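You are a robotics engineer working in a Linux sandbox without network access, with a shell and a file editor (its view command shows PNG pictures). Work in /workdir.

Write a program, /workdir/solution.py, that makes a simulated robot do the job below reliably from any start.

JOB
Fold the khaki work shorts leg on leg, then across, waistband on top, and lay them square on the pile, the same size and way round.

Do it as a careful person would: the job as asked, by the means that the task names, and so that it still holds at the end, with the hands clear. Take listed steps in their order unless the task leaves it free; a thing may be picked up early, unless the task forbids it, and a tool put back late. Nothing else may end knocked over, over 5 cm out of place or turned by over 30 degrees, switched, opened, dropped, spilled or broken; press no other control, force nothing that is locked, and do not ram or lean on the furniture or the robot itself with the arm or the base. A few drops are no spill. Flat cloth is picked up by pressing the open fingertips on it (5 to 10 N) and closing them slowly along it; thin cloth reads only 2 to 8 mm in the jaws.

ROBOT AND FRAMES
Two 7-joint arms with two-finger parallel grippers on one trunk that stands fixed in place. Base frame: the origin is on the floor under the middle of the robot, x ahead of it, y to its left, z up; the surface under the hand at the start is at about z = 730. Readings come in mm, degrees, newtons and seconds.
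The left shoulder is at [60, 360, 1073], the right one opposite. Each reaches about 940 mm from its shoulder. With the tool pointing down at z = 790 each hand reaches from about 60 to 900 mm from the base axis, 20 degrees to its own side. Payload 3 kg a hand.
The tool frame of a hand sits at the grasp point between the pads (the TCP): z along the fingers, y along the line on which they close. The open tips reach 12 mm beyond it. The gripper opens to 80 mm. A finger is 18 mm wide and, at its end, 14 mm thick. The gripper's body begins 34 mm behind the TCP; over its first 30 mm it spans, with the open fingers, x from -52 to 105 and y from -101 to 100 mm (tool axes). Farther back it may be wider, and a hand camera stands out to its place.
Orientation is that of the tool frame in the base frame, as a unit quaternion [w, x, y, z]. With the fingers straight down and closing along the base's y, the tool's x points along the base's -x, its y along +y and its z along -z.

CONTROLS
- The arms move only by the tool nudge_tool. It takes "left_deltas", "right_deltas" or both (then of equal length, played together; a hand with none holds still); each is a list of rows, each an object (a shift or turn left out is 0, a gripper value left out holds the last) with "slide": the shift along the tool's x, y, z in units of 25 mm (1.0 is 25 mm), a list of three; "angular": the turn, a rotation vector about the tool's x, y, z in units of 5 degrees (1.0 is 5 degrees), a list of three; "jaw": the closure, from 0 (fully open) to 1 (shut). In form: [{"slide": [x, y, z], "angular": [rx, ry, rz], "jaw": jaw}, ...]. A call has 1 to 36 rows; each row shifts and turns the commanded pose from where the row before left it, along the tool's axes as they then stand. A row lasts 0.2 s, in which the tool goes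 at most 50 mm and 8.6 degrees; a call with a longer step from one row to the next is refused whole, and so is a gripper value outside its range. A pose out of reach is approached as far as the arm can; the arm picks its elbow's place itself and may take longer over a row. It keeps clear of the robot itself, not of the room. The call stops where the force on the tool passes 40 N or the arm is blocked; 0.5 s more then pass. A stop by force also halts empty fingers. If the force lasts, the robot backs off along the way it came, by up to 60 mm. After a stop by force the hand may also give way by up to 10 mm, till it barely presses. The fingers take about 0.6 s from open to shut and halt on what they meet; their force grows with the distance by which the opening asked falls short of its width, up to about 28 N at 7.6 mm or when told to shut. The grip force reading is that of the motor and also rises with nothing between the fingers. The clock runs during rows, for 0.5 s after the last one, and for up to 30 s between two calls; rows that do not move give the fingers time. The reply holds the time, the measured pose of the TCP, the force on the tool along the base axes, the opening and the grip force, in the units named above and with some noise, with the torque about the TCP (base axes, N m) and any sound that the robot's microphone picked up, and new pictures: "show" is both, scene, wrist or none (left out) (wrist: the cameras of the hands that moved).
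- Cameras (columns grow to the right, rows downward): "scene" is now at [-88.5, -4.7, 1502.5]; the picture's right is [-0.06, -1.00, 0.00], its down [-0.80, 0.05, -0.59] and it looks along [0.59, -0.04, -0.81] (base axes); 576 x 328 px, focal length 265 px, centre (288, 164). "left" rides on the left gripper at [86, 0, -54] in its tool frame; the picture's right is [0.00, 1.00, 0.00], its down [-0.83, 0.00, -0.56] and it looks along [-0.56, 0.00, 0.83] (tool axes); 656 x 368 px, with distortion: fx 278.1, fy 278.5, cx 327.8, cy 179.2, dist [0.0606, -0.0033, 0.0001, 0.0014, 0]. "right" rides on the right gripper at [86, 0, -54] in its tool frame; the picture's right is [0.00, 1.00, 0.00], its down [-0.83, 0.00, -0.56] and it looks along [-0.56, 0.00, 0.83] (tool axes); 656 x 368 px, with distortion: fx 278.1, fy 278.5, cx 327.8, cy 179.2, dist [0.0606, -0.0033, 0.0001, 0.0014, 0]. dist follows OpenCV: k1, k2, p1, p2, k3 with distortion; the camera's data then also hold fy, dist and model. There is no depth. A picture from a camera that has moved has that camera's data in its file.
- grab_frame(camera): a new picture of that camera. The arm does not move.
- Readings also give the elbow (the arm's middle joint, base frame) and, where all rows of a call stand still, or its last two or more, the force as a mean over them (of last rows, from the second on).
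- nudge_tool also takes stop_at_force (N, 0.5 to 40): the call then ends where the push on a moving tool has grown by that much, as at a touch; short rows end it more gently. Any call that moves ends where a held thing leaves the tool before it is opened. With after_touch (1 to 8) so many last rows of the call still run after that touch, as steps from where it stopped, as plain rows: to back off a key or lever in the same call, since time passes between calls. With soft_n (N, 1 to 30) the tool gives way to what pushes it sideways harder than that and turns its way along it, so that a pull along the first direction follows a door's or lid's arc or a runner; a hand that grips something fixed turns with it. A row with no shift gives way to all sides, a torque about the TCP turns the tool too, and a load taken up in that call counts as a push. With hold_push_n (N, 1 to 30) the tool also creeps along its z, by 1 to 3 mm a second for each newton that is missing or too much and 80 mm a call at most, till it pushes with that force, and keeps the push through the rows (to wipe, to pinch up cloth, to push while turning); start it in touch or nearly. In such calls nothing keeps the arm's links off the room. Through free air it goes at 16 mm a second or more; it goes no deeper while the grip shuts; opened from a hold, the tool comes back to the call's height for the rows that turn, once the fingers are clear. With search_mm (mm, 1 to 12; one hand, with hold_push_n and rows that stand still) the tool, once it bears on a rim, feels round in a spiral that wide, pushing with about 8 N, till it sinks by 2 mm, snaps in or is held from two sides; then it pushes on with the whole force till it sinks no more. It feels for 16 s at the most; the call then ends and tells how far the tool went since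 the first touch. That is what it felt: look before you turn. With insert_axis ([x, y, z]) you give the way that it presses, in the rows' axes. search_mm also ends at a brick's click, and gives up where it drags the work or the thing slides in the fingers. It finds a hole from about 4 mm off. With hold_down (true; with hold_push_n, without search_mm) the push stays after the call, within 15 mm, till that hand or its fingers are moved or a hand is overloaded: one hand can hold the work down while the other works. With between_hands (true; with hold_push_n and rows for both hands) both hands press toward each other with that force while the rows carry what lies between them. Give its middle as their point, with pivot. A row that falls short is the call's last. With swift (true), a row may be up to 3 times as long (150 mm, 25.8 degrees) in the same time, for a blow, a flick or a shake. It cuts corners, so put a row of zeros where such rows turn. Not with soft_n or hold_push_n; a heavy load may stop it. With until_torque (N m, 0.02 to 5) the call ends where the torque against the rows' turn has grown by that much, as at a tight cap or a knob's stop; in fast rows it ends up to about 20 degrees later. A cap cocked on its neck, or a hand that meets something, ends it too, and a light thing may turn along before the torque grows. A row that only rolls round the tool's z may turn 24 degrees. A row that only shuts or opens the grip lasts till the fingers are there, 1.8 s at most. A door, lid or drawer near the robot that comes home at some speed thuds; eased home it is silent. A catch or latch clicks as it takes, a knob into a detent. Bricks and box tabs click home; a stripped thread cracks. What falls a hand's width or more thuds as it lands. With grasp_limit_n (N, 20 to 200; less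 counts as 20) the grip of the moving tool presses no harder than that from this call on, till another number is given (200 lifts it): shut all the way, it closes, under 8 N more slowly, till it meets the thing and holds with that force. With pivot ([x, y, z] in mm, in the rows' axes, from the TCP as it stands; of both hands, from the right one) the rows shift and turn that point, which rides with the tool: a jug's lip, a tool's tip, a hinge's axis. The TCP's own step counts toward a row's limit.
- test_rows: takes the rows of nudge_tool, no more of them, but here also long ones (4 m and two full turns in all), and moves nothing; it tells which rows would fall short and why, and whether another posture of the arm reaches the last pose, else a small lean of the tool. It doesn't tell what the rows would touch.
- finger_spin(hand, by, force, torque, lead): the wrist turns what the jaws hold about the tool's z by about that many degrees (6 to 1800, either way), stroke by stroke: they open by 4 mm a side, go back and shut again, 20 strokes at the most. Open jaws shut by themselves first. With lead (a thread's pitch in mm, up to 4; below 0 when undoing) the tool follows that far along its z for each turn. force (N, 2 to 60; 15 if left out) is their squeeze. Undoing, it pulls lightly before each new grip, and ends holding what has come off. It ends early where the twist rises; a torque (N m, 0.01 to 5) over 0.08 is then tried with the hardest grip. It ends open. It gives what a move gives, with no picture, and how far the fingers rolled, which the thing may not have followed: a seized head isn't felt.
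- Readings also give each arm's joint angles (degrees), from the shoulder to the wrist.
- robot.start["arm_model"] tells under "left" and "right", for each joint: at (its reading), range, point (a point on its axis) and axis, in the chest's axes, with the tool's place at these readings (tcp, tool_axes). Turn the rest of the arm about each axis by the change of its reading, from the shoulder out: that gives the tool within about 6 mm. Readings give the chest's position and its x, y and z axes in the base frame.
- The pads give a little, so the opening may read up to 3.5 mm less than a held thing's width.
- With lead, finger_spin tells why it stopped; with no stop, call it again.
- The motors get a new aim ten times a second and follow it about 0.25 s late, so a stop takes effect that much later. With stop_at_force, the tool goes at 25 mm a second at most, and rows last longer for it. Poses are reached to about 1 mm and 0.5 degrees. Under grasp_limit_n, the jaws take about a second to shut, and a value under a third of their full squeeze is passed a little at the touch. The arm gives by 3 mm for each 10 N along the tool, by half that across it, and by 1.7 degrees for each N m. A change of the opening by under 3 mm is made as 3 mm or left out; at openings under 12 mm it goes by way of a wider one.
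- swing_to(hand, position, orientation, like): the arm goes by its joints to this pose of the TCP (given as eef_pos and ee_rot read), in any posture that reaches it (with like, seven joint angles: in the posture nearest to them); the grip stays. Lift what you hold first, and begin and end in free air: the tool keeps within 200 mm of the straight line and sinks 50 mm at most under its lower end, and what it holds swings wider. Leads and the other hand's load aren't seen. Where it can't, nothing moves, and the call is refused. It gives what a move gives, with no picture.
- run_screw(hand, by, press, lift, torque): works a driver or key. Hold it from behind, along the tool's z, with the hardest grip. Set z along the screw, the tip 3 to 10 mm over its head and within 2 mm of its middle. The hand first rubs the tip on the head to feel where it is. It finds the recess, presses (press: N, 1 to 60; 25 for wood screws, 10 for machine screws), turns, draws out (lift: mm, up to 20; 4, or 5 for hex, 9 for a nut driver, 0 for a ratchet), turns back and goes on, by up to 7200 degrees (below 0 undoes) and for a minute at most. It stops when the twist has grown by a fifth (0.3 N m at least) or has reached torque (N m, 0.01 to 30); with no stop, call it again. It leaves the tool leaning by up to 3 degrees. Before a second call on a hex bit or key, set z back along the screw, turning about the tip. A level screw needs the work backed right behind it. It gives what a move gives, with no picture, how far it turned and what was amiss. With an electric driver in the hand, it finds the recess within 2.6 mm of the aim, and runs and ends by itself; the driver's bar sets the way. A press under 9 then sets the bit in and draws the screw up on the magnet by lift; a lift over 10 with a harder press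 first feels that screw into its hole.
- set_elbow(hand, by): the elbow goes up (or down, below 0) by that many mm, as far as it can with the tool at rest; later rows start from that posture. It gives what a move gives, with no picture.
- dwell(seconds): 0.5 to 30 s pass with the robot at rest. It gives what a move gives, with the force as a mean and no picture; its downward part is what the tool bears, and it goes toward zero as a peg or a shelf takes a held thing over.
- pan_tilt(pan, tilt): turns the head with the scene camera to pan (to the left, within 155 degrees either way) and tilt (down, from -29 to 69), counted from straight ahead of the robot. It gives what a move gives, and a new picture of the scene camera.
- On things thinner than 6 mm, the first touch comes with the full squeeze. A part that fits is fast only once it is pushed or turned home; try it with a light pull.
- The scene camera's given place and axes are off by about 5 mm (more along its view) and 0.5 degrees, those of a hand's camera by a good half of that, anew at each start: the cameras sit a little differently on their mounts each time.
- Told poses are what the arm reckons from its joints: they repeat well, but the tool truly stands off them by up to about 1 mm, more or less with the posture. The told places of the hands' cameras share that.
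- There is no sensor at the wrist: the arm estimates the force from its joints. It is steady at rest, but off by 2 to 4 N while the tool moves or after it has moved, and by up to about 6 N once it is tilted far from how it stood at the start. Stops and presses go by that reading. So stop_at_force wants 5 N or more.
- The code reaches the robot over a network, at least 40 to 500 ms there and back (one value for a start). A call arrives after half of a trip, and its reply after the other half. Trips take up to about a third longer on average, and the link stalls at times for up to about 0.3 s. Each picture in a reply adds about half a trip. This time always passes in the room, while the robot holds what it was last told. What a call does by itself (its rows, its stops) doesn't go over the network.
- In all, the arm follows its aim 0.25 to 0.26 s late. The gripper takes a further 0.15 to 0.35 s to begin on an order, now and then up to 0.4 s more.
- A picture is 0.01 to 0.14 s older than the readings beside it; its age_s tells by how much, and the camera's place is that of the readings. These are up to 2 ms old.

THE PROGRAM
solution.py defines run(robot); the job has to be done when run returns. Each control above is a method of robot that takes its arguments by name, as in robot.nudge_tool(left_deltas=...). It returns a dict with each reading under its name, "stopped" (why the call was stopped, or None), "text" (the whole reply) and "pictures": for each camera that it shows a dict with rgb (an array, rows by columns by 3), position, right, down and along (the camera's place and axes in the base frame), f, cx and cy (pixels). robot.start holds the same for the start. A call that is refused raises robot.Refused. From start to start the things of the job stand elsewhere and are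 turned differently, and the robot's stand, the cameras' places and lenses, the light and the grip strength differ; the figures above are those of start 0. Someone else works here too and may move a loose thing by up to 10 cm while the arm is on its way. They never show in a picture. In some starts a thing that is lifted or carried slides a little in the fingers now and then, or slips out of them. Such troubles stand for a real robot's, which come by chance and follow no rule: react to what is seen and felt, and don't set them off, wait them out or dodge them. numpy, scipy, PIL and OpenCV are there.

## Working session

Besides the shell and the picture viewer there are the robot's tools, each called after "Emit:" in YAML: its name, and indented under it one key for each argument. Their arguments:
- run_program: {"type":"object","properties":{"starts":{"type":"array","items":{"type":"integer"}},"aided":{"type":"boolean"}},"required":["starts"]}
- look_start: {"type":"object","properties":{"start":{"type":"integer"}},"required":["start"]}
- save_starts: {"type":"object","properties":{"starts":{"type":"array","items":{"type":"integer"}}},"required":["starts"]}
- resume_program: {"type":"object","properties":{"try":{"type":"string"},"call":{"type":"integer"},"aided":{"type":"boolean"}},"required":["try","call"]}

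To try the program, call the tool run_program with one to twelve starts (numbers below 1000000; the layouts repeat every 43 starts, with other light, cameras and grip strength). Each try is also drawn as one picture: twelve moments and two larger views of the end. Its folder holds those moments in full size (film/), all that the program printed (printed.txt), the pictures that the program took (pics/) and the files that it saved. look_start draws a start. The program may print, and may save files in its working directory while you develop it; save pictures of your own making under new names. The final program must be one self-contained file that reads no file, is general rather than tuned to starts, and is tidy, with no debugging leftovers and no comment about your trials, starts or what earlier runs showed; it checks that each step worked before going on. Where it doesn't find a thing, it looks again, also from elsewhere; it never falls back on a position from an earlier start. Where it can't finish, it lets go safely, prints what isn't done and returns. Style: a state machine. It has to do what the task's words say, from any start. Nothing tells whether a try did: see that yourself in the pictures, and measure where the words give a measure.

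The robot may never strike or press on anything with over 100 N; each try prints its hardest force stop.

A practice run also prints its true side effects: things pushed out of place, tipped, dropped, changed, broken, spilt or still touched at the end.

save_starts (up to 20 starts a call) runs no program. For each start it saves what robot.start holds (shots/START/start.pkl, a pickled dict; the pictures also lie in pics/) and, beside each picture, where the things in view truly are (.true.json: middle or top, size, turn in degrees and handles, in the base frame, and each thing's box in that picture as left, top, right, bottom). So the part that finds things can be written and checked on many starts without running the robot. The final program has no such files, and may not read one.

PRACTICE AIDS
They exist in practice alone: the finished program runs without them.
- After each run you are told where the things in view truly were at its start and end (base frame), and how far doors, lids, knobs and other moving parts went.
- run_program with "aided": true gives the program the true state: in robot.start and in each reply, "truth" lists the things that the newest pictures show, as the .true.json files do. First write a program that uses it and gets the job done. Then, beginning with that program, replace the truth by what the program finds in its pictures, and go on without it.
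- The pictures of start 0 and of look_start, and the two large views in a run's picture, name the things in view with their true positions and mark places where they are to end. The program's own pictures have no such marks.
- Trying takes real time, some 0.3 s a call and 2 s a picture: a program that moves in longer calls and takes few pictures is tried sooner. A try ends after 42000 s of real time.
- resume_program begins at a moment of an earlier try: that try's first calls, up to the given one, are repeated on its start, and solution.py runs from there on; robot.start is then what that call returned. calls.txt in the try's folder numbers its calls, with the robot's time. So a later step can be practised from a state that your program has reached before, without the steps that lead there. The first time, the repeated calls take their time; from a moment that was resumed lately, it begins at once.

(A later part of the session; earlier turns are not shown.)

```bash
cd /workdir && cat src/b_vision.py src/c_arms.py; diff src_old3/d_plan.py src/d_plan.py; diff src_old3/e_job.py src/e_job.py | head -150
```

```text
# ---------------------------------------------------------------- vision

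class View:
    """One picture, which tells for points of the room whether bare table shows there."""

    def __init__(self, picture, on_hand):
        self.camera = picture
        self.blur = 5 if on_hand else 14
        logs = np.log(cv2.GaussianBlur(picture["rgb"].astype(np.float32), (0, 0), 0.8) + 3)
        self.redness = logs[..., 0] - logs[..., 1]
        self.blueness = logs[..., 2] - logs[..., 1]
        self.wood_level = self._wood_level()

    def _wood_level(self):
        """The redness that parts the wood from cloth in this light."""
        values = self.redness.clip(-0.15, 0.6)
        level = 0.2
        for _ in range(10):
            low, high = values[values <= level], values[values > level]
            if min(len(low), len(high)) < 100:
                break
            level = min((np.median(low) + np.median(high)) / 2, np.median(low) + 0.16)
        return level

    def sample(self, image, points):
        """The image's values where the points (rows by columns by 3) show, NaN out of sight."""
        camera = self.camera
        rays = points - np.array(camera["position"])
        depth = np.maximum(rays @ np.array(camera["along"]), 1e-3)
        x, y = rays @ np.array(camera["right"]) / depth, rays @ np.array(camera["down"]) / depth
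        k1, k2, p1, p2, k3 = camera.get("dist", [0] * 5)
        r2 = np.minimum(x * x + y * y, 4.0)
        gain = 1 + r2 * (k1 + r2 * (k2 + r2 * k3))
        column = camera["cx"] + camera["f"] * (x * gain + 2 * p1 * x * y + p2 * (r2 + 2 * x * x))
        row = camera["cy"] + camera.get("fy", camera["f"]) * (
            y * gain + 2 * p2 * x * y + p1 * (r2 + 2 * y * y))
        column, row = (np.where(r2 < 4.0, v, -9).astype(np.float32) for v in (column, row))
        return cv2.remap(image, column, row, cv2.INTER_LINEAR, borderValue=math.nan)

    def wood(self, points):
        """1 where the table shows, -1 where something else does, 0 out of sight."""
        return np.nan_to_num(np.tanh((self.sample(self.redness, points) - self.wood_level) / 0.04))

    def khaki(self, points):
        """Where cloth shows that is not as blue as the grey and blue shorts of the pile."""
        wood_blueness = np.median(self.blueness[self.redness > self.wood_level])
        return (self.wood(points) < 0) & (self.sample(self.blueness, points) < wood_blueness + 0.25)


def search(view, outline, guess, spread, twist):
    """The place near the guess at which the outline best parts cloth from wood."""
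    cell, band = 3.0, (0.5 * view.blur, view.blur, 1.5 * view.blur)
    middle = outline.points.mean(axis=0)
    radius = int(np.linalg.norm(outline.points - middle, axis=1).max() / cell) + 9
    steps = np.arange(-radius - int(spread / cell), radius + int(spread / cell) + 1) * cell
    grid = np.stack(np.meshgrid(steps, steps, [0.0], indexing="ij"), axis=-1)[:, :, 0]
    centre = guess.to_base(middle)
    wood = view.wood(grid + centre).astype(np.float32)
    best_score, best = -math.inf, guess
    for yaw in guess.yaw + np.linspace(-twist, twist, 2 * math.ceil(twist / 2.5) + 1):
        axes = turn("z", yaw)
        kernel = np.zeros((2 * radius + 1, 2 * radius + 1), np.float32)
        for offset in band + tuple(-v for v in band):
            cells = (outline.points - middle + offset * outline.normals) @ axes.T / cell
            rows, columns = np.round(cells[:, :2].T).astype(int) + radius
            np.add.at(kernel, (rows, columns), np.sign(offset))
        scores = cv2.matchTemplate(wood, kernel, cv2.TM_CCORR)
        if scores.max() > best_score:
            row, column = np.unravel_index(scores.argmax(), scores.shape)
            found = centre + grid[row + radius, column + radius]
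            best_score, best = scores.max(), Place(found - axes @ middle, yaw)
    return best


def rim_offsets(view, outline, place, window):
    """How far outside each point of the outline the cloth ends; NaN where no rim shows."""
    side = view.blur
    offsets = np.arange(-window - side, window + side) + 0.5
    normals = outline.normals @ place.axes.T
    wood = view.wood(place.to_base(outline.points)[:, None] + offsets[:, None] * normals[:, None])
    sums = np.pad(wood.cumsum(axis=1), ((0, 0), (1, 0)))
    steps = (sums[:, 2 * side:] - 2 * sums[:, side:-side] + sums[:, :-2 * side]) / (2 * side)
    return np.where(steps.max(axis=1) > 0.6, steps.argmax(axis=1) - window, np.nan)


def locate(views, outline, guess, spread, twist, share=0.5):
    """The outline's place in the views, or None if less than this share of it is seen to fit."""
    place = search(views[0], outline, guess, spread, twist)
    middle = outline.points.mean(axis=0)
    arms = outline.points - middle
    levers = arms[:, 0] * outline.normals[:, 1] - arms[:, 1] * outline.normals[:, 0]
    effects = np.tile(np.column_stack([outline.normals[:, :2], levers / 100]), (len(views), 1))
    for window in (14, 14, 10, 10, 10):
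        offsets = np.concatenate([rim_offsets(view, outline, place, window) for view in views])
        weights = np.nan_to_num(1 / (1 + (offsets / (0.4 * window)) ** 2))
        weighted = effects.T * weights
        dx, dy, twisted = np.linalg.solve(weighted @ effects + np.eye(3),
                                          weighted @ np.nan_to_num(offsets))
        yaw = place.yaw + math.degrees(twisted / 100)
        place = Place(place.to_base(middle + [dx, dy, 0]) - turn("z", yaw) @ middle, yaw)
    fits = (np.abs(offsets) <= views[0].blur).reshape(len(views), -1).any(axis=0)
    normals = outline.normals[fits, :2]
    pinned_both_ways = np.linalg.eigvalsh(normals.T @ normals)[0] * Outline.SPACING > 15
    return place if fits.mean() >= share and pinned_both_ways else None


def find_wall(view):
    """How far ahead the table ends at the wall, or None if that is not seen."""
    ahead, side = np.arange(600.0, 1200.0, 2), view.blur
    grid = np.stack(np.meshgrid(ahead, np.arange(-900.0, 400.0, 10), [TABLE_Z], indexing="ij"), axis=-1)
    sums = np.pad(view.wood(grid[:, :, 0]).sum(axis=1).cumsum(), (1, 0))
    steps = (2 * sums[side:-side] - sums[2 * side:] - sums[:-2 * side]) / (2 * side)
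    return ahead[steps.argmax() + side] if steps.max() > 25 else None


def lies_square(view, pile):
    """Whether the khaki's rim keeps within 25 mm of the pile's all round."""
    inside, outside = (pile.to_base(FULL_PILE.points + by * FULL_PILE.normals)[None] for by in (-25, 25))
    return view.khaki(inside).mean() > 0.9 and (view.wood(outside) > 0).mean() > 0.9


# ---------------------------------------------------------------- arms

class Arms:
    """Moves the hands through waypoints, each a dict of hand: (position, axes)."""

    MAX_ROWS = 36
    EASY_POSTURE = [0, 0, 0, 120, 0, 55, -45]

    def __init__(self, robot):
        self.robot = robot
        self.readings = robot.start
        self.wall = None

    def pose(self, hand):
        w, x, y, z = self.readings[hand + "_ee_rot"]
        return (np.array(self.readings[hand + "_eef_pos"], float),
                Rotation.from_quat([x, y, z, w]).as_matrix())

    def distance(self, hand, position):
        return np.linalg.norm(self.pose(hand)[0] - position)

    def holds_cloth(self, hand, thickness=1.0):
        return thickness <= self.readings[hand + "_width"] < 20

    def view(self, camera):
        return View(self.robot.grab_frame(camera=camera)["pictures"][camera], camera in HANDS)

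    def head_view(self, pan):
        return View(self.robot.pan_tilt(pan=pan, tilt=52)["pictures"]["scene"], on_hand=False)

    def travel(self, poses):
        """Go through free air with open hands; an arm that has wound itself up swings there."""
        self.move(poses, step=40, slack=math.inf, opening=80)
        for hand, pose in poses.items():
            if self.distance(hand, pose[0]) > 15:
                self.move({hand: pose}, step=40, slack=math.inf)
            if self.distance(hand, pose[0]) > 15:
                self.swing(hand, pose)

    def swing(self, hand, pose):
        """Go through free air by the joints if possible, so that the shoulder arrives untwisted."""
        x, y, z, w = Rotation.from_matrix(pose[1]).as_quat()
        try:
            self.readings = self.robot.swing_to(hand=hand, position=pose[0].tolist(),
                                                orientation=[w, x, y, z], like=self.EASY_POSTURE)
        except self.robot.Refused:
            self.move({hand: pose}, step=40, slack=math.inf)
        if self.readings["stopped"]:
            raise Trouble(self.readings["stopped"])

    def move(self, *waypoints, step=30, slack=10, opening=None):
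        """Go through the waypoints by at most step mm a row, and arrive within slack mm."""
        path = self._path(waypoints, step)
        while path:
            part = path[:math.ceil(len(path) / math.ceil(len(path) / self.MAX_ROWS))]
            rows = {hand + "_deltas": self._rows(hand, part, opening) for hand in part[0]}
            self.readings = self.robot.nudge_tool(**rows)
            stopped = self.readings["stopped"]
            if not stopped:
                for hand, (position, _) in part[-1].items():
                    if self.distance(hand, position) > slack:
                        raise CutShort(f"the {hand} hand did not get to {position.round()}")
                path = path[len(part):]
            elif "held thing" not in stopped:
                raise Trouble(stopped)
            elif all(map(self.holds_cloth, part[0])):
                path = path[self.nearest(part) + 1:]  # the cloth has only settled in the jaws
            else:
                raise CutShort(stopped)

    def retrace(self, waypoints):
        """Go back through those of the waypoints that the hands have passed."""
        for poses in waypoints[self.nearest(waypoints)::-1]:
            with contextlib.suppress(Trouble):
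                self.move(poses, step=15)

    def nearest(self, waypoints):
        """The index of the waypoint that the hands are nearest to."""
        return int(np.argmin([sum(self.distance(hand, pose[0]) for hand, pose in poses.items())
                              for poses in waypoints]))

    def _path(self, waypoints, step):
        """The waypoints cut into steps that one row can make."""
        path = [{hand: self.pose(hand) for hand in waypoints[0]}]
        for goal in waypoints:
            start = path[-1]
            shifts = {hand: goal[hand][0] - start[hand][0] for hand in start}
            turns = {hand: Rotation.from_matrix(start[hand][1].T @ goal[hand][1]) for hand in start}
            count = max(1, *(math.ceil(np.linalg.norm(shift) / step) for shift in shifts.values()),
                        *(math.ceil(math.degrees(t.magnitude()) / 6.5) for t in turns.values()))
            for share in np.arange(1, count + 1) / count:
                path.append({hand: (position + share * shifts[hand], axes @ Rotation.from_rotvec(
                    share * turns[hand].as_rotvec()).as_matrix())
                    for hand, (position, axes) in start.items()})
        return [{hand: self._off_wall(pose) for hand, pose in poses.items()} for poses in path[1:]]

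    def _off_wall(self, pose):
        return moved(pose, [min(0, self.wall - 8 - front_of(pose)), 0, 0]) if self.wall else pose

    def _rows(self, hand, path, opening):
        position, axes = self.pose(hand)
        jaw = {} if opening is None else {"jaw": 1 - opening / 80}
        rows = []
        for poses in path:
            goal, goal_axes = poses[hand]
            angles = Rotation.from_matrix(axes.T @ goal_axes).as_rotvec(degrees=True)
            rows.append({"slide": (axes.T @ (goal - position) / 25).tolist(),
                         "angular": (angles / 5).tolist(), **jaw})
            position, axes = goal, goal_axes
        return rows

    def set_jaws(self, hands, openings, **options):
        rows = [{"jaw": float(1 - opening / 80)} for opening in openings]
        self.readings = self.robot.nudge_tool(**{hand + "_deltas": rows for hand in hands}, **options)

    def pinch(self, poses, opening, push, rows):
        """Press the open fingertips on the cloth under these poses and close them along it."""
        self.move({hand: moved(pose, 35 * UP) for hand, pose in poses.items()}, opening=opening)
        self.move(poses)
        self.set_jaws(poses, [opening] * 10, hold_push_n=push)
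        # Under a grasp limit the jaws squeeze on instead of halting on a loose bunch of cloth.
        self.set_jaws(poses, [*np.linspace(opening, 20, rows + 1)[1:], 0, 0],
                      hold_push_n=push, grasp_limit_n=25)
        self.set_jaws(poses, [0, 0])

    def slide(self, poses, shift, sink):
        """Press the open fingertips on the cloth under these poses and slide it over the table."""
        self.move({hand: moved(pose, 60 * UP) for hand, pose in poses.items()}, poses)
        self.set_jaws(poses, [80] * 12, hold_push_n=6)
        for by, step in ((-sink * UP, 30), (shift, 6), (80 * UP, 30)):
            self.move({hand: moved(self.pose(hand), by) for hand in poses}, step=step, slack=20)

19a20
> DRAW_ANGLE = 18                    # slant on which the pile is drawn nearer
130c131
<     end = pile.at(PILE_NEAR + 30, PILE_LEFT - LAY_INSET, TABLE_Z + PILE_HEIGHT + 42)
---
>     end = pile.at(PILE_NEAR + 37, PILE_LEFT - LAY_INSET, TABLE_Z + PILE_HEIGHT + 42)
155,158c156,163
<     """The shortest shift, to the left and nearer, after which the shorts can be laid on the pile."""
<     way = turn("z", pile.yaw + PUSH_ANGLE)[:, 1]
<     for distance in range(10, 300, 10):
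<         shift = distance * way - [min(distance, 20), 0, 0]
---
>     """A short shift, to the left and nearer, after which the shorts can be laid on the pile.
> 
>     It keeps to the slant as far as it can, since a push on the pile's side undoes only that.
>     """
>     way = turn("z", pile.yaw + DRAW_ANGLE)[:, 1]
>     choices = [(distance, nearer) for distance in range(0, 300, 10) for nearer in (0, 10, 20, 30)]
>     for distance, nearer in sorted(choices, key=lambda choice: choice[0] + 4 * choice[1]):
>         shift = distance * way - [nearer, 0, 0]
15,16c15,16
<         self.pile = self.pile_by_head = self.skew = None
<         self.drawn = np.zeros(3)
---
>         self.pile = self.pile_by_head = self.skew = self.near_edge = None
>         self.drawn, self.overhang = np.zeros(3), np.zeros(2)
57c57
<             return self.return_pile
---
>             return self.return_pile if self.pushes else self.check_laying
87,90c87,89
<         over_waist = moved(waist, shorts.axes @ [-20, 0, 100])
<         arms.move({"left": moved(over_waist, 50 * UP), "right": (np.array([390.0, -50.0, 930.0]), hem[1])},
<                   {"left": over_waist, "right": moved(hem, shorts.axes @ [13, -15, 100])},
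<                   step=40, slack=math.inf)
---
>         arms.swing("right", (np.array([430.0, 100.0, 930.0]), hem[1]))
>         arms.move({"left": moved(waist, shorts.axes @ [-20, 0, 100]),
>                    "right": moved(hem, shorts.axes @ [13, -15, 100])}, step=40, slack=math.inf)
162c161
<                 self.pile = pile
---
>                 self.pile = pile.shifted(-self.overhang)
200,201c199,200
<         arms.travel({"left": (shorts.at(-CROSS_FOLD, 0, 1050), fingers_down(shorts.yaw - 90)),
<                      "right": (shorts.at(-CROSS_FOLD, -270, 1050), fingers_down(shorts.yaw + 90))})
---
>         arms.swing("right", (shorts.at(-CROSS_FOLD, -270, 1050), fingers_down(shorts.yaw + 90)))
>         arms.swing("left", (shorts.at(-CROSS_FOLD, 0, 1050), fingers_down(shorts.yaw - 90)))
229c228
<         """Lay the shorts down and let go; where the wrists run out of room they tilt less."""
---
>         """Lay the shorts down; where the wrists run out of room they tilt less."""
237,239c236,252
<         arms.set_jaws(HANDS, [40, 40])
<         arms.move({hand: moved(pose, 20 * UP - 60 * pose[1][:, 2]) for hand, pose in path[-1].items()},
<                   slack=math.inf)
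---
>         self.near_edge = path[-1]
>         return self.release_fold
> 
>     def release_fold(self):
>         """Open the hands and draw them back. A hand that then still feels cloth sets it down again."""
>         arms, holding = self.arms, self.near_edge
>         for opening in (40, 80, 80):
>             arms.set_jaws(holding, [opening] * 2)
>             arms.move({hand: moved(pose, 20 * UP - 60 * pose[1][:, 2]) for hand, pose in holding.items()},
>                       slack=math.inf)
>             arms.set_jaws(holding, [0, 0])
>             holding = {hand: pose for hand, pose in holding.items() if arms.holds_cloth(hand)}
>             if not holding:
>                 break
>             arms.move(holding, step=15, slack=math.inf)
>         else:
>             raise Trouble("the cloth clings to a hand")
242c255
<             arms.move({hand: moved(path[-1][hand], away)}, opening=80, slack=math.inf)
---
>             arms.move({hand: moved(self.near_edge[hand], away)}, opening=80, slack=math.inf)
248,249c261,265
<         neat = lies_square(self.arms.view("right"), self.pile)
<         self.undone = [] if neat else ["squaring the shorts with the pile's edges"]
---
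>         view = self.arms.view("right")
>         self.undone = [] if lies_square(view, self.pile) else ["squaring the shorts with the pile's edges"]
>         top = locate([view], FULL_PILE, self.pile, 110, 20, share=0.4)
>         if top:
>             self.overhang = (top.xy - self.pile.xy).clip(-25, 25)  # later looks go by the khaki's rim
```

```bash
cd /workdir && cat dev/draw2.py dev/map.py dev/byskew.py dev/hook.py dev/post.py dev/ontop.py; ls runs | tail -40
```

```text
import sys; sys.path[:0]=['/workdir','/workdir/dev']
from core import *
from layouts import layouts
L=[(s,p[0],p[1],900 if o[0]>805 else 850) for s,o,yaw,hl,hr,wr,wl,p in layouts() if p]
L+=[(22,(601,-516),5,900),(23,(576,-533),-6,850),(25,(651,-471),-17,900),(26,(499,-563),6,850),(27,(538,-513),14,850),(28,(481,-519),12,850),(29,(512,-569),-2,850),(30,(512,-454),10,850),(31,(518,-537),-18,850),(32,(524,-515),-10,850),(33,(605,-466),23,900),(34,(599,-671),-4,900),(35,(509,-521),-6,850),(36,(555,-587),-9,850),(37,(516,-550),5,850),(99,(620,-690),-15,900),(98,(580,-690),10,850),(97,(600,-600),-18,850)]
def new(pile,wall,A=18):
    way=turn('z',pile.yaw+A)[:,1]
    shifts=sorted((d*way-[n,0,0] for d in range(0,300,10) for n in (0,10,20,30)),key=lambda s:np.linalg.norm(s)+4*abs(s@turn('z',pile.yaw+A)[:,0]))
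    for s in shifts:
        if laying_skew(pile.shifted(s),wall): return s+10*way
def rest(pile,s):
    s=1.05*s
    if np.linalg.norm(s)<25: return np.linalg.norm(s)
    _,w=push_plan(Place(pile.xy,pile.yaw-2),-s); f,l,_=w@pile.axes
    return np.linalg.norm(s+pile.axes@[0.75*f,l,0])
for s,xy,yaw,wall in L:
    P=Place(np.array(xy)-[3,0],yaw); wall-=3
    if laying_skew(P,wall): continue
    o=pile_shift_needed(P,wall); n=new(P,wall)
    print(s,P.xy,round(yaw),wall,'old',o[:2].round(),round(rest(P,o)),'new',n[:2].round(),round(rest(P,n)))
import sys; sys.path[:0]=['/workdir','/workdir/dev']
from core import *
ys=range(-700,-380,20)
print('   x \\ y '+' | '.join([f'yaw {w:3d} y -700..-400'[:len(ys)].ljust(len(ys)) for w in (-22,-12,-3,8,20)]))
for x in range(620,470,-10):
    print(x,'     ',' | '.join(''.join({None:'.',15:'1',20:'2',25:'5',30:'3'}[laying_skew(Place((x,y),w),848)] for y in ys) for w in (-22,-12,-3,8,20)))
import sys,glob,re; sys.path[:0]=['/workdir','/workdir/dev']
from core import *
rows=[]
for f in sorted(glob.glob('runs/0[4-9]*/printed.txt')+glob.glob('runs/1*/printed.txt')):
    t=open(f).read(); m=re.search(r'skew (\d+)',t); r=re.search(r'RESULT.*n (-?\d+)\.\.(\d+) size (\d+)x(\d+).*hl,hr,wr,wl (\[.*?\]) neck',t)
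    if m and r:
        O=eval(r[5]); v=re.search(r"\{'.*\}",t); rows.append((int(m[1]),f.split('/')[1],int(r[3]),O[0][1],O[1][1],v[0] if v else ''))
for s in sorted({r[0] for r in rows}):
    R=[r for r in rows if r[0]==s and r[1]>=(sys.argv[1] if len(sys.argv)>1 else '0')]
    if R: print(s,len(R),'width',sorted(r[2] for r in R),'\n    hr',sorted(r[4] for r in R),'\n    hl',sorted(r[3] for r in R))


# ---- dev hook
import os, functools
def variant(name):
    for i in range(1000):
        try: os.mkdir(f'/tmp/var_{name}_{i}'); print('variant',i); return i
        except FileExistsError: pass
TR={}
def _r(v): return tuple(int(round(x)) for x in v)
def _keep(r):
    for t in r.get('truth') or []:
        for k in ('khaki','grey'):
            if k in t['name']: TR[k]=t
def _garment(k):
    hl,hr,wr,wl=np.array(k['own_corners']); d=wr-hr
    S=Place(wr,math.degrees(math.atan2(d[1],d[0])-math.atan2(HEM-WAIST,LENGTH))); S=Place(S.at(0,WAIST),S.yaw)
    return S,f"yaw {S.yaw:.1f} at {_r(S.xy)} wl-wr {_r(S.to_own(wl)-S.to_own(wr))} hl-hr {_r(S.to_own(hl)-S.to_own(hr))} neck {_r(S.to_own(np.array(k['neck'])))} top {k['top_z']:.0f}"
def _onpile():
    k,g=TR['khaki'],TR['grey']; P=Place(g['centre'],g['yaw']+90); f=lambda p:_r(P.to_own(np.array(p)))
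    C=[f(p) for p in k['corners']]; O=[f(p) for p in k['own_corners']]; N=f(k['neck']); A=np.array(C+O+[N])
    return f"a {A[:,0].min()}..{A[:,0].max()} n {A[:,1].min()}..{A[:,1].max()} size {np.ptp(A[:,1])}x{np.ptp(A[:,0])} top {k['top_z']:.0f} C {C} hl,hr,wr,wl {O} neck {N}"
class Spy:
    def __init__(s,r): s._r=r; s.start=r.start; s.Refused=r.Refused
    def __getattr__(s,n):
        def f(**k):
            r=getattr(s._r,n)(**k); _keep(r)
            if 0: print('   SWING',r['clock'],k['hand'],_r(r[k['hand']+'_joint angles']))
            x=[l[:230] for l in r['text'].splitlines() if any(w in l for w in ('short','stop','reach','clear','sound','blocked')) and 'shorts' not in l and 'held thing left' not in l and 'so far' not in l]
            if n=='nudge_tool' and abs(r['right_force'][2])>16: print('   F',r['clock'],r['right_force'],r['right_eef_pos'])
            if x: print('   !',r.get('clock'),x)
            return r
        return f
_run=run
def run(robot):
    try: _run(Spy(robot))
    except Exception as e:
        import traceback; print('EXC',repr(e),[(f.name,f.lineno) for f in traceback.extract_tb(e.__traceback__)][3:])
_locate=locate
def locate(views,outline,*a,**k):
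    p=_locate(views,outline,*a,**k); name=[n for n,v in globals().items() if v is outline][0]
    if p is None: print('  ',name,'NONE'); return p
    sh=(np.abs([rim_offsets(v,outline,p,10) for v in views])<=views[0].blur).any(0).mean(); e=''
    c={'LEFT_HEM':(0,-LENGTH,HEM),'RIGHT_HEM':(1,-LENGTH,-HEM),'RIGHT_WAIST':(2,0,-WAIST),'LEFT_WAIST':(3,0,WAIST)}.get(name)
    if c and 'khaki' in TR: e=f" err {_r(p.at(*c[1:])[:2]-TR['khaki']['own_corners'][c[0]][:2])} moved {_r(p.at(*c[1:])[:2]-a[0].at(*c[1:])[:2])}"
    if 'PILE' in name and 'grey' in TR: e=f" err {_r(p.xy-TR['grey']['centre'][:2])} {p.yaw-TR['grey']['yaw']-90:.1f}"
    if name=='HALVED_SHORTS' and 'khaki' in TR: e=' TRUE '+_garment(TR['khaki'])[1]
    if name!='OPEN_SHORTS' and not (name in('LEFT_HEM','LEFT_WAIST','PILE') and e and np.abs(eval(e.split('err ')[1].split(')')[0]+')')).max()<(8 if views[0].blur<10 else 35)): print('  ',name,_r(p.xy),f'{p.yaw:.1f} sh {sh:.2f}{e}')
    return p
def _wrap(name):
    f=getattr(Job,name)
    @functools.wraps(f)
    def g(self):
        n=f(self); r=self.arms.readings
        if name in ('take_corners','take_across'): print(name,r['clock'],'w',r['left_width'],r['right_width'],'f',r['left_finger_force'],r['right_finger_force'])
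        if name=='check_laying': print('   q',_r(r['right_joint angles']))
        if name=='check_laying' and 'grey' in TR: print('RESULT',r['clock'],_onpile())
        return n
    setattr(Job,name,g)
for _n in ('take_corners','fold_over','take_across','check_laying'): _wrap(_n)
_drag=drag_needed
def drag_needed(*a):
    d=_drag(*a); print('   drag',d[:2]); return d
_lay=Job.lay_on_pile
def lay_on_pile(self):
    print('   wall',self.arms.wall,'pile',self.pile.xy.round(1),round(self.pile.yaw,1),'skew',self.skew,'drawn',_r(self.drawn[:2]))
    return _lay(self)
Job.lay_on_pile=lay_on_pile
_pinch=Arms.pinch
def pinch(self,poses,*a,**k):
    _pinch(self,poses,*a,**k); r=self.readings
    if len(poses)==2: print('   shut',r['left_width'],r['right_width'],'f',r['left_finger_force'],r['right_finger_force'])
Arms.pinch=pinch
_fo=Job.fold_over
def fold_over(self):
    r=self.arms.readings; print('   fold q',_r(r['left_joint angles']),_r(r['right_joint angles'])); return _fo(self)
Job.fold_over=fold_over
_sw=Arms.swing; QUIET=1
def swing(self,hand,pose):
    r=self.readings; t=r['clock']; q=_r(r[hand+'_joint angles']); _sw(self,hand,pose); r=self.readings
    if abs(r[hand+'_joint angles'][2])>30 or self.distance(hand,pose[0])>5: print('   swing',hand,q,'->',_r(r[hand+'_joint angles']),f"{r['clock']-t:.1f}s off {self.distance(hand,pose[0]):.0f} w {r[hand+'_width']}")
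Arms.swing=swing
_fin=Job.finish
def finish(self):
    print('   drawn',_r(self.drawn),'overhang',_r(self.overhang)); return _fin(self)
Job.finish=finish
_sj=Arms.set_jaws
def set_jaws(self,hands,openings,**k):
    _sj(self,hands,openings,**k); r=self.readings
    if list(openings)==[0,0] and r['right_eef_pos'][2]>840 and len(hands)==2: print('   feel',r['left_width'],r['right_width'])
Arms.set_jaws=set_jaws
import sys,glob,re; sys.path[:0]=['/workdir','/workdir/dev']
from tools import *
from core import Place,np,math,View
from chk import pile_pic
ims=[]
for d in sys.argv[1:]:
    fs=sorted(glob.glob(f'runs/{d}/pics/*right.png')); p=loadpic(fs[-1]); r=p['right']
    p0,P=pile_pic(d)
    if np.abs(np.array(p0['position'])-p['position']).max()>5:   # pushed back: the last look is after the push
        from core import locate,FULL_PILE
        P1=Place(p['position'],math.degrees(math.atan2(r[1],r[0]))-180); tag='*'
    else: tag=''
    A,N=np.meshgrid(np.arange(200,-200,-1.),np.arange(210,-210,-1.),indexing='ij')
    for pic,Q,t in [(p0,P,'')]+([(p,locate([View(p,True)],FULL_PILE,P1,60,15,0.3) or P1,' pushed back')] if tag and '-p' not in d else []):
        G=Q.to_base(np.stack([A,N,np.full_like(A,775)],-1)); u,v=project(pic,G)
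        m=cv2.morphologyEx(View(pic,True).khaki(G).astype(np.uint8),cv2.MORPH_OPEN,np.ones((5,5),np.uint8))
        n,lab=cv2.connectedComponents(m); m=lab==lab[200,210]
        ext=A[m].min(),A[m].max(),N[m].min(),N[m].max()
        print(f"{d}{t}: near {ext[0]:.0f} far {ext[1]:.0f} right {ext[2]:.0f} left {ext[3]:.0f} size {ext[3]-ext[2]:.0f}x{ext[1]-ext[0]:.0f}")
        im=cv2.remap(pic['rgb'],np.nan_to_num(u).astype(np.float32),np.nan_to_num(v).astype(np.float32),cv2.INTER_CUBIC)[...,::-1]
        im=(255*(im/255.)**0.7).astype(np.uint8).copy()
        for a in (139,-139):
            for n in range(-158,159,12): cv2.circle(im,(210-n,200-a),0,(255,255,255),1)
        for n in (158,-158):
            for a in range(-139,140,12): cv2.circle(im,(210-n,200-a),0,(255,255,255),1)
        cv2.putText(im,d+t,(3,14),0,0.45,(0,255,255),1); ims.append(cv2.resize(im,None,fx=0.8,fy=0.8,interpolation=cv2.INTER_AREA))
cols=4; H,W=ims[0].shape[:2];rows=-(-len(ims)//cols);out=np.zeros((rows*H,cols*W,3),np.uint8)
for k,i in enumerate(ims): out[k//cols*H:k//cols*H+H,k%cols*W:k%cols*W+W]=i
cv2.imwrite('/workdir/m0.png',out)
064_start22
064_start23
064_start24
064_start25
065_start25
066_start55
067_start50
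068_start25
069_start55
070_start50
071_start23
072_start22
073_start26
073_start27
073_start28
073_start29
073_start30
073_start31
074_start32
074_start33
074_start34
074_start35
074_start36
074_start37
075_start33
076_start33
077_start33
078_start33
079_start33
080_start23
080_start33
080_start34
081_start33
082_start33
083_start17
083_start3
083_start31
083_start33
083_start34
083_start8
```

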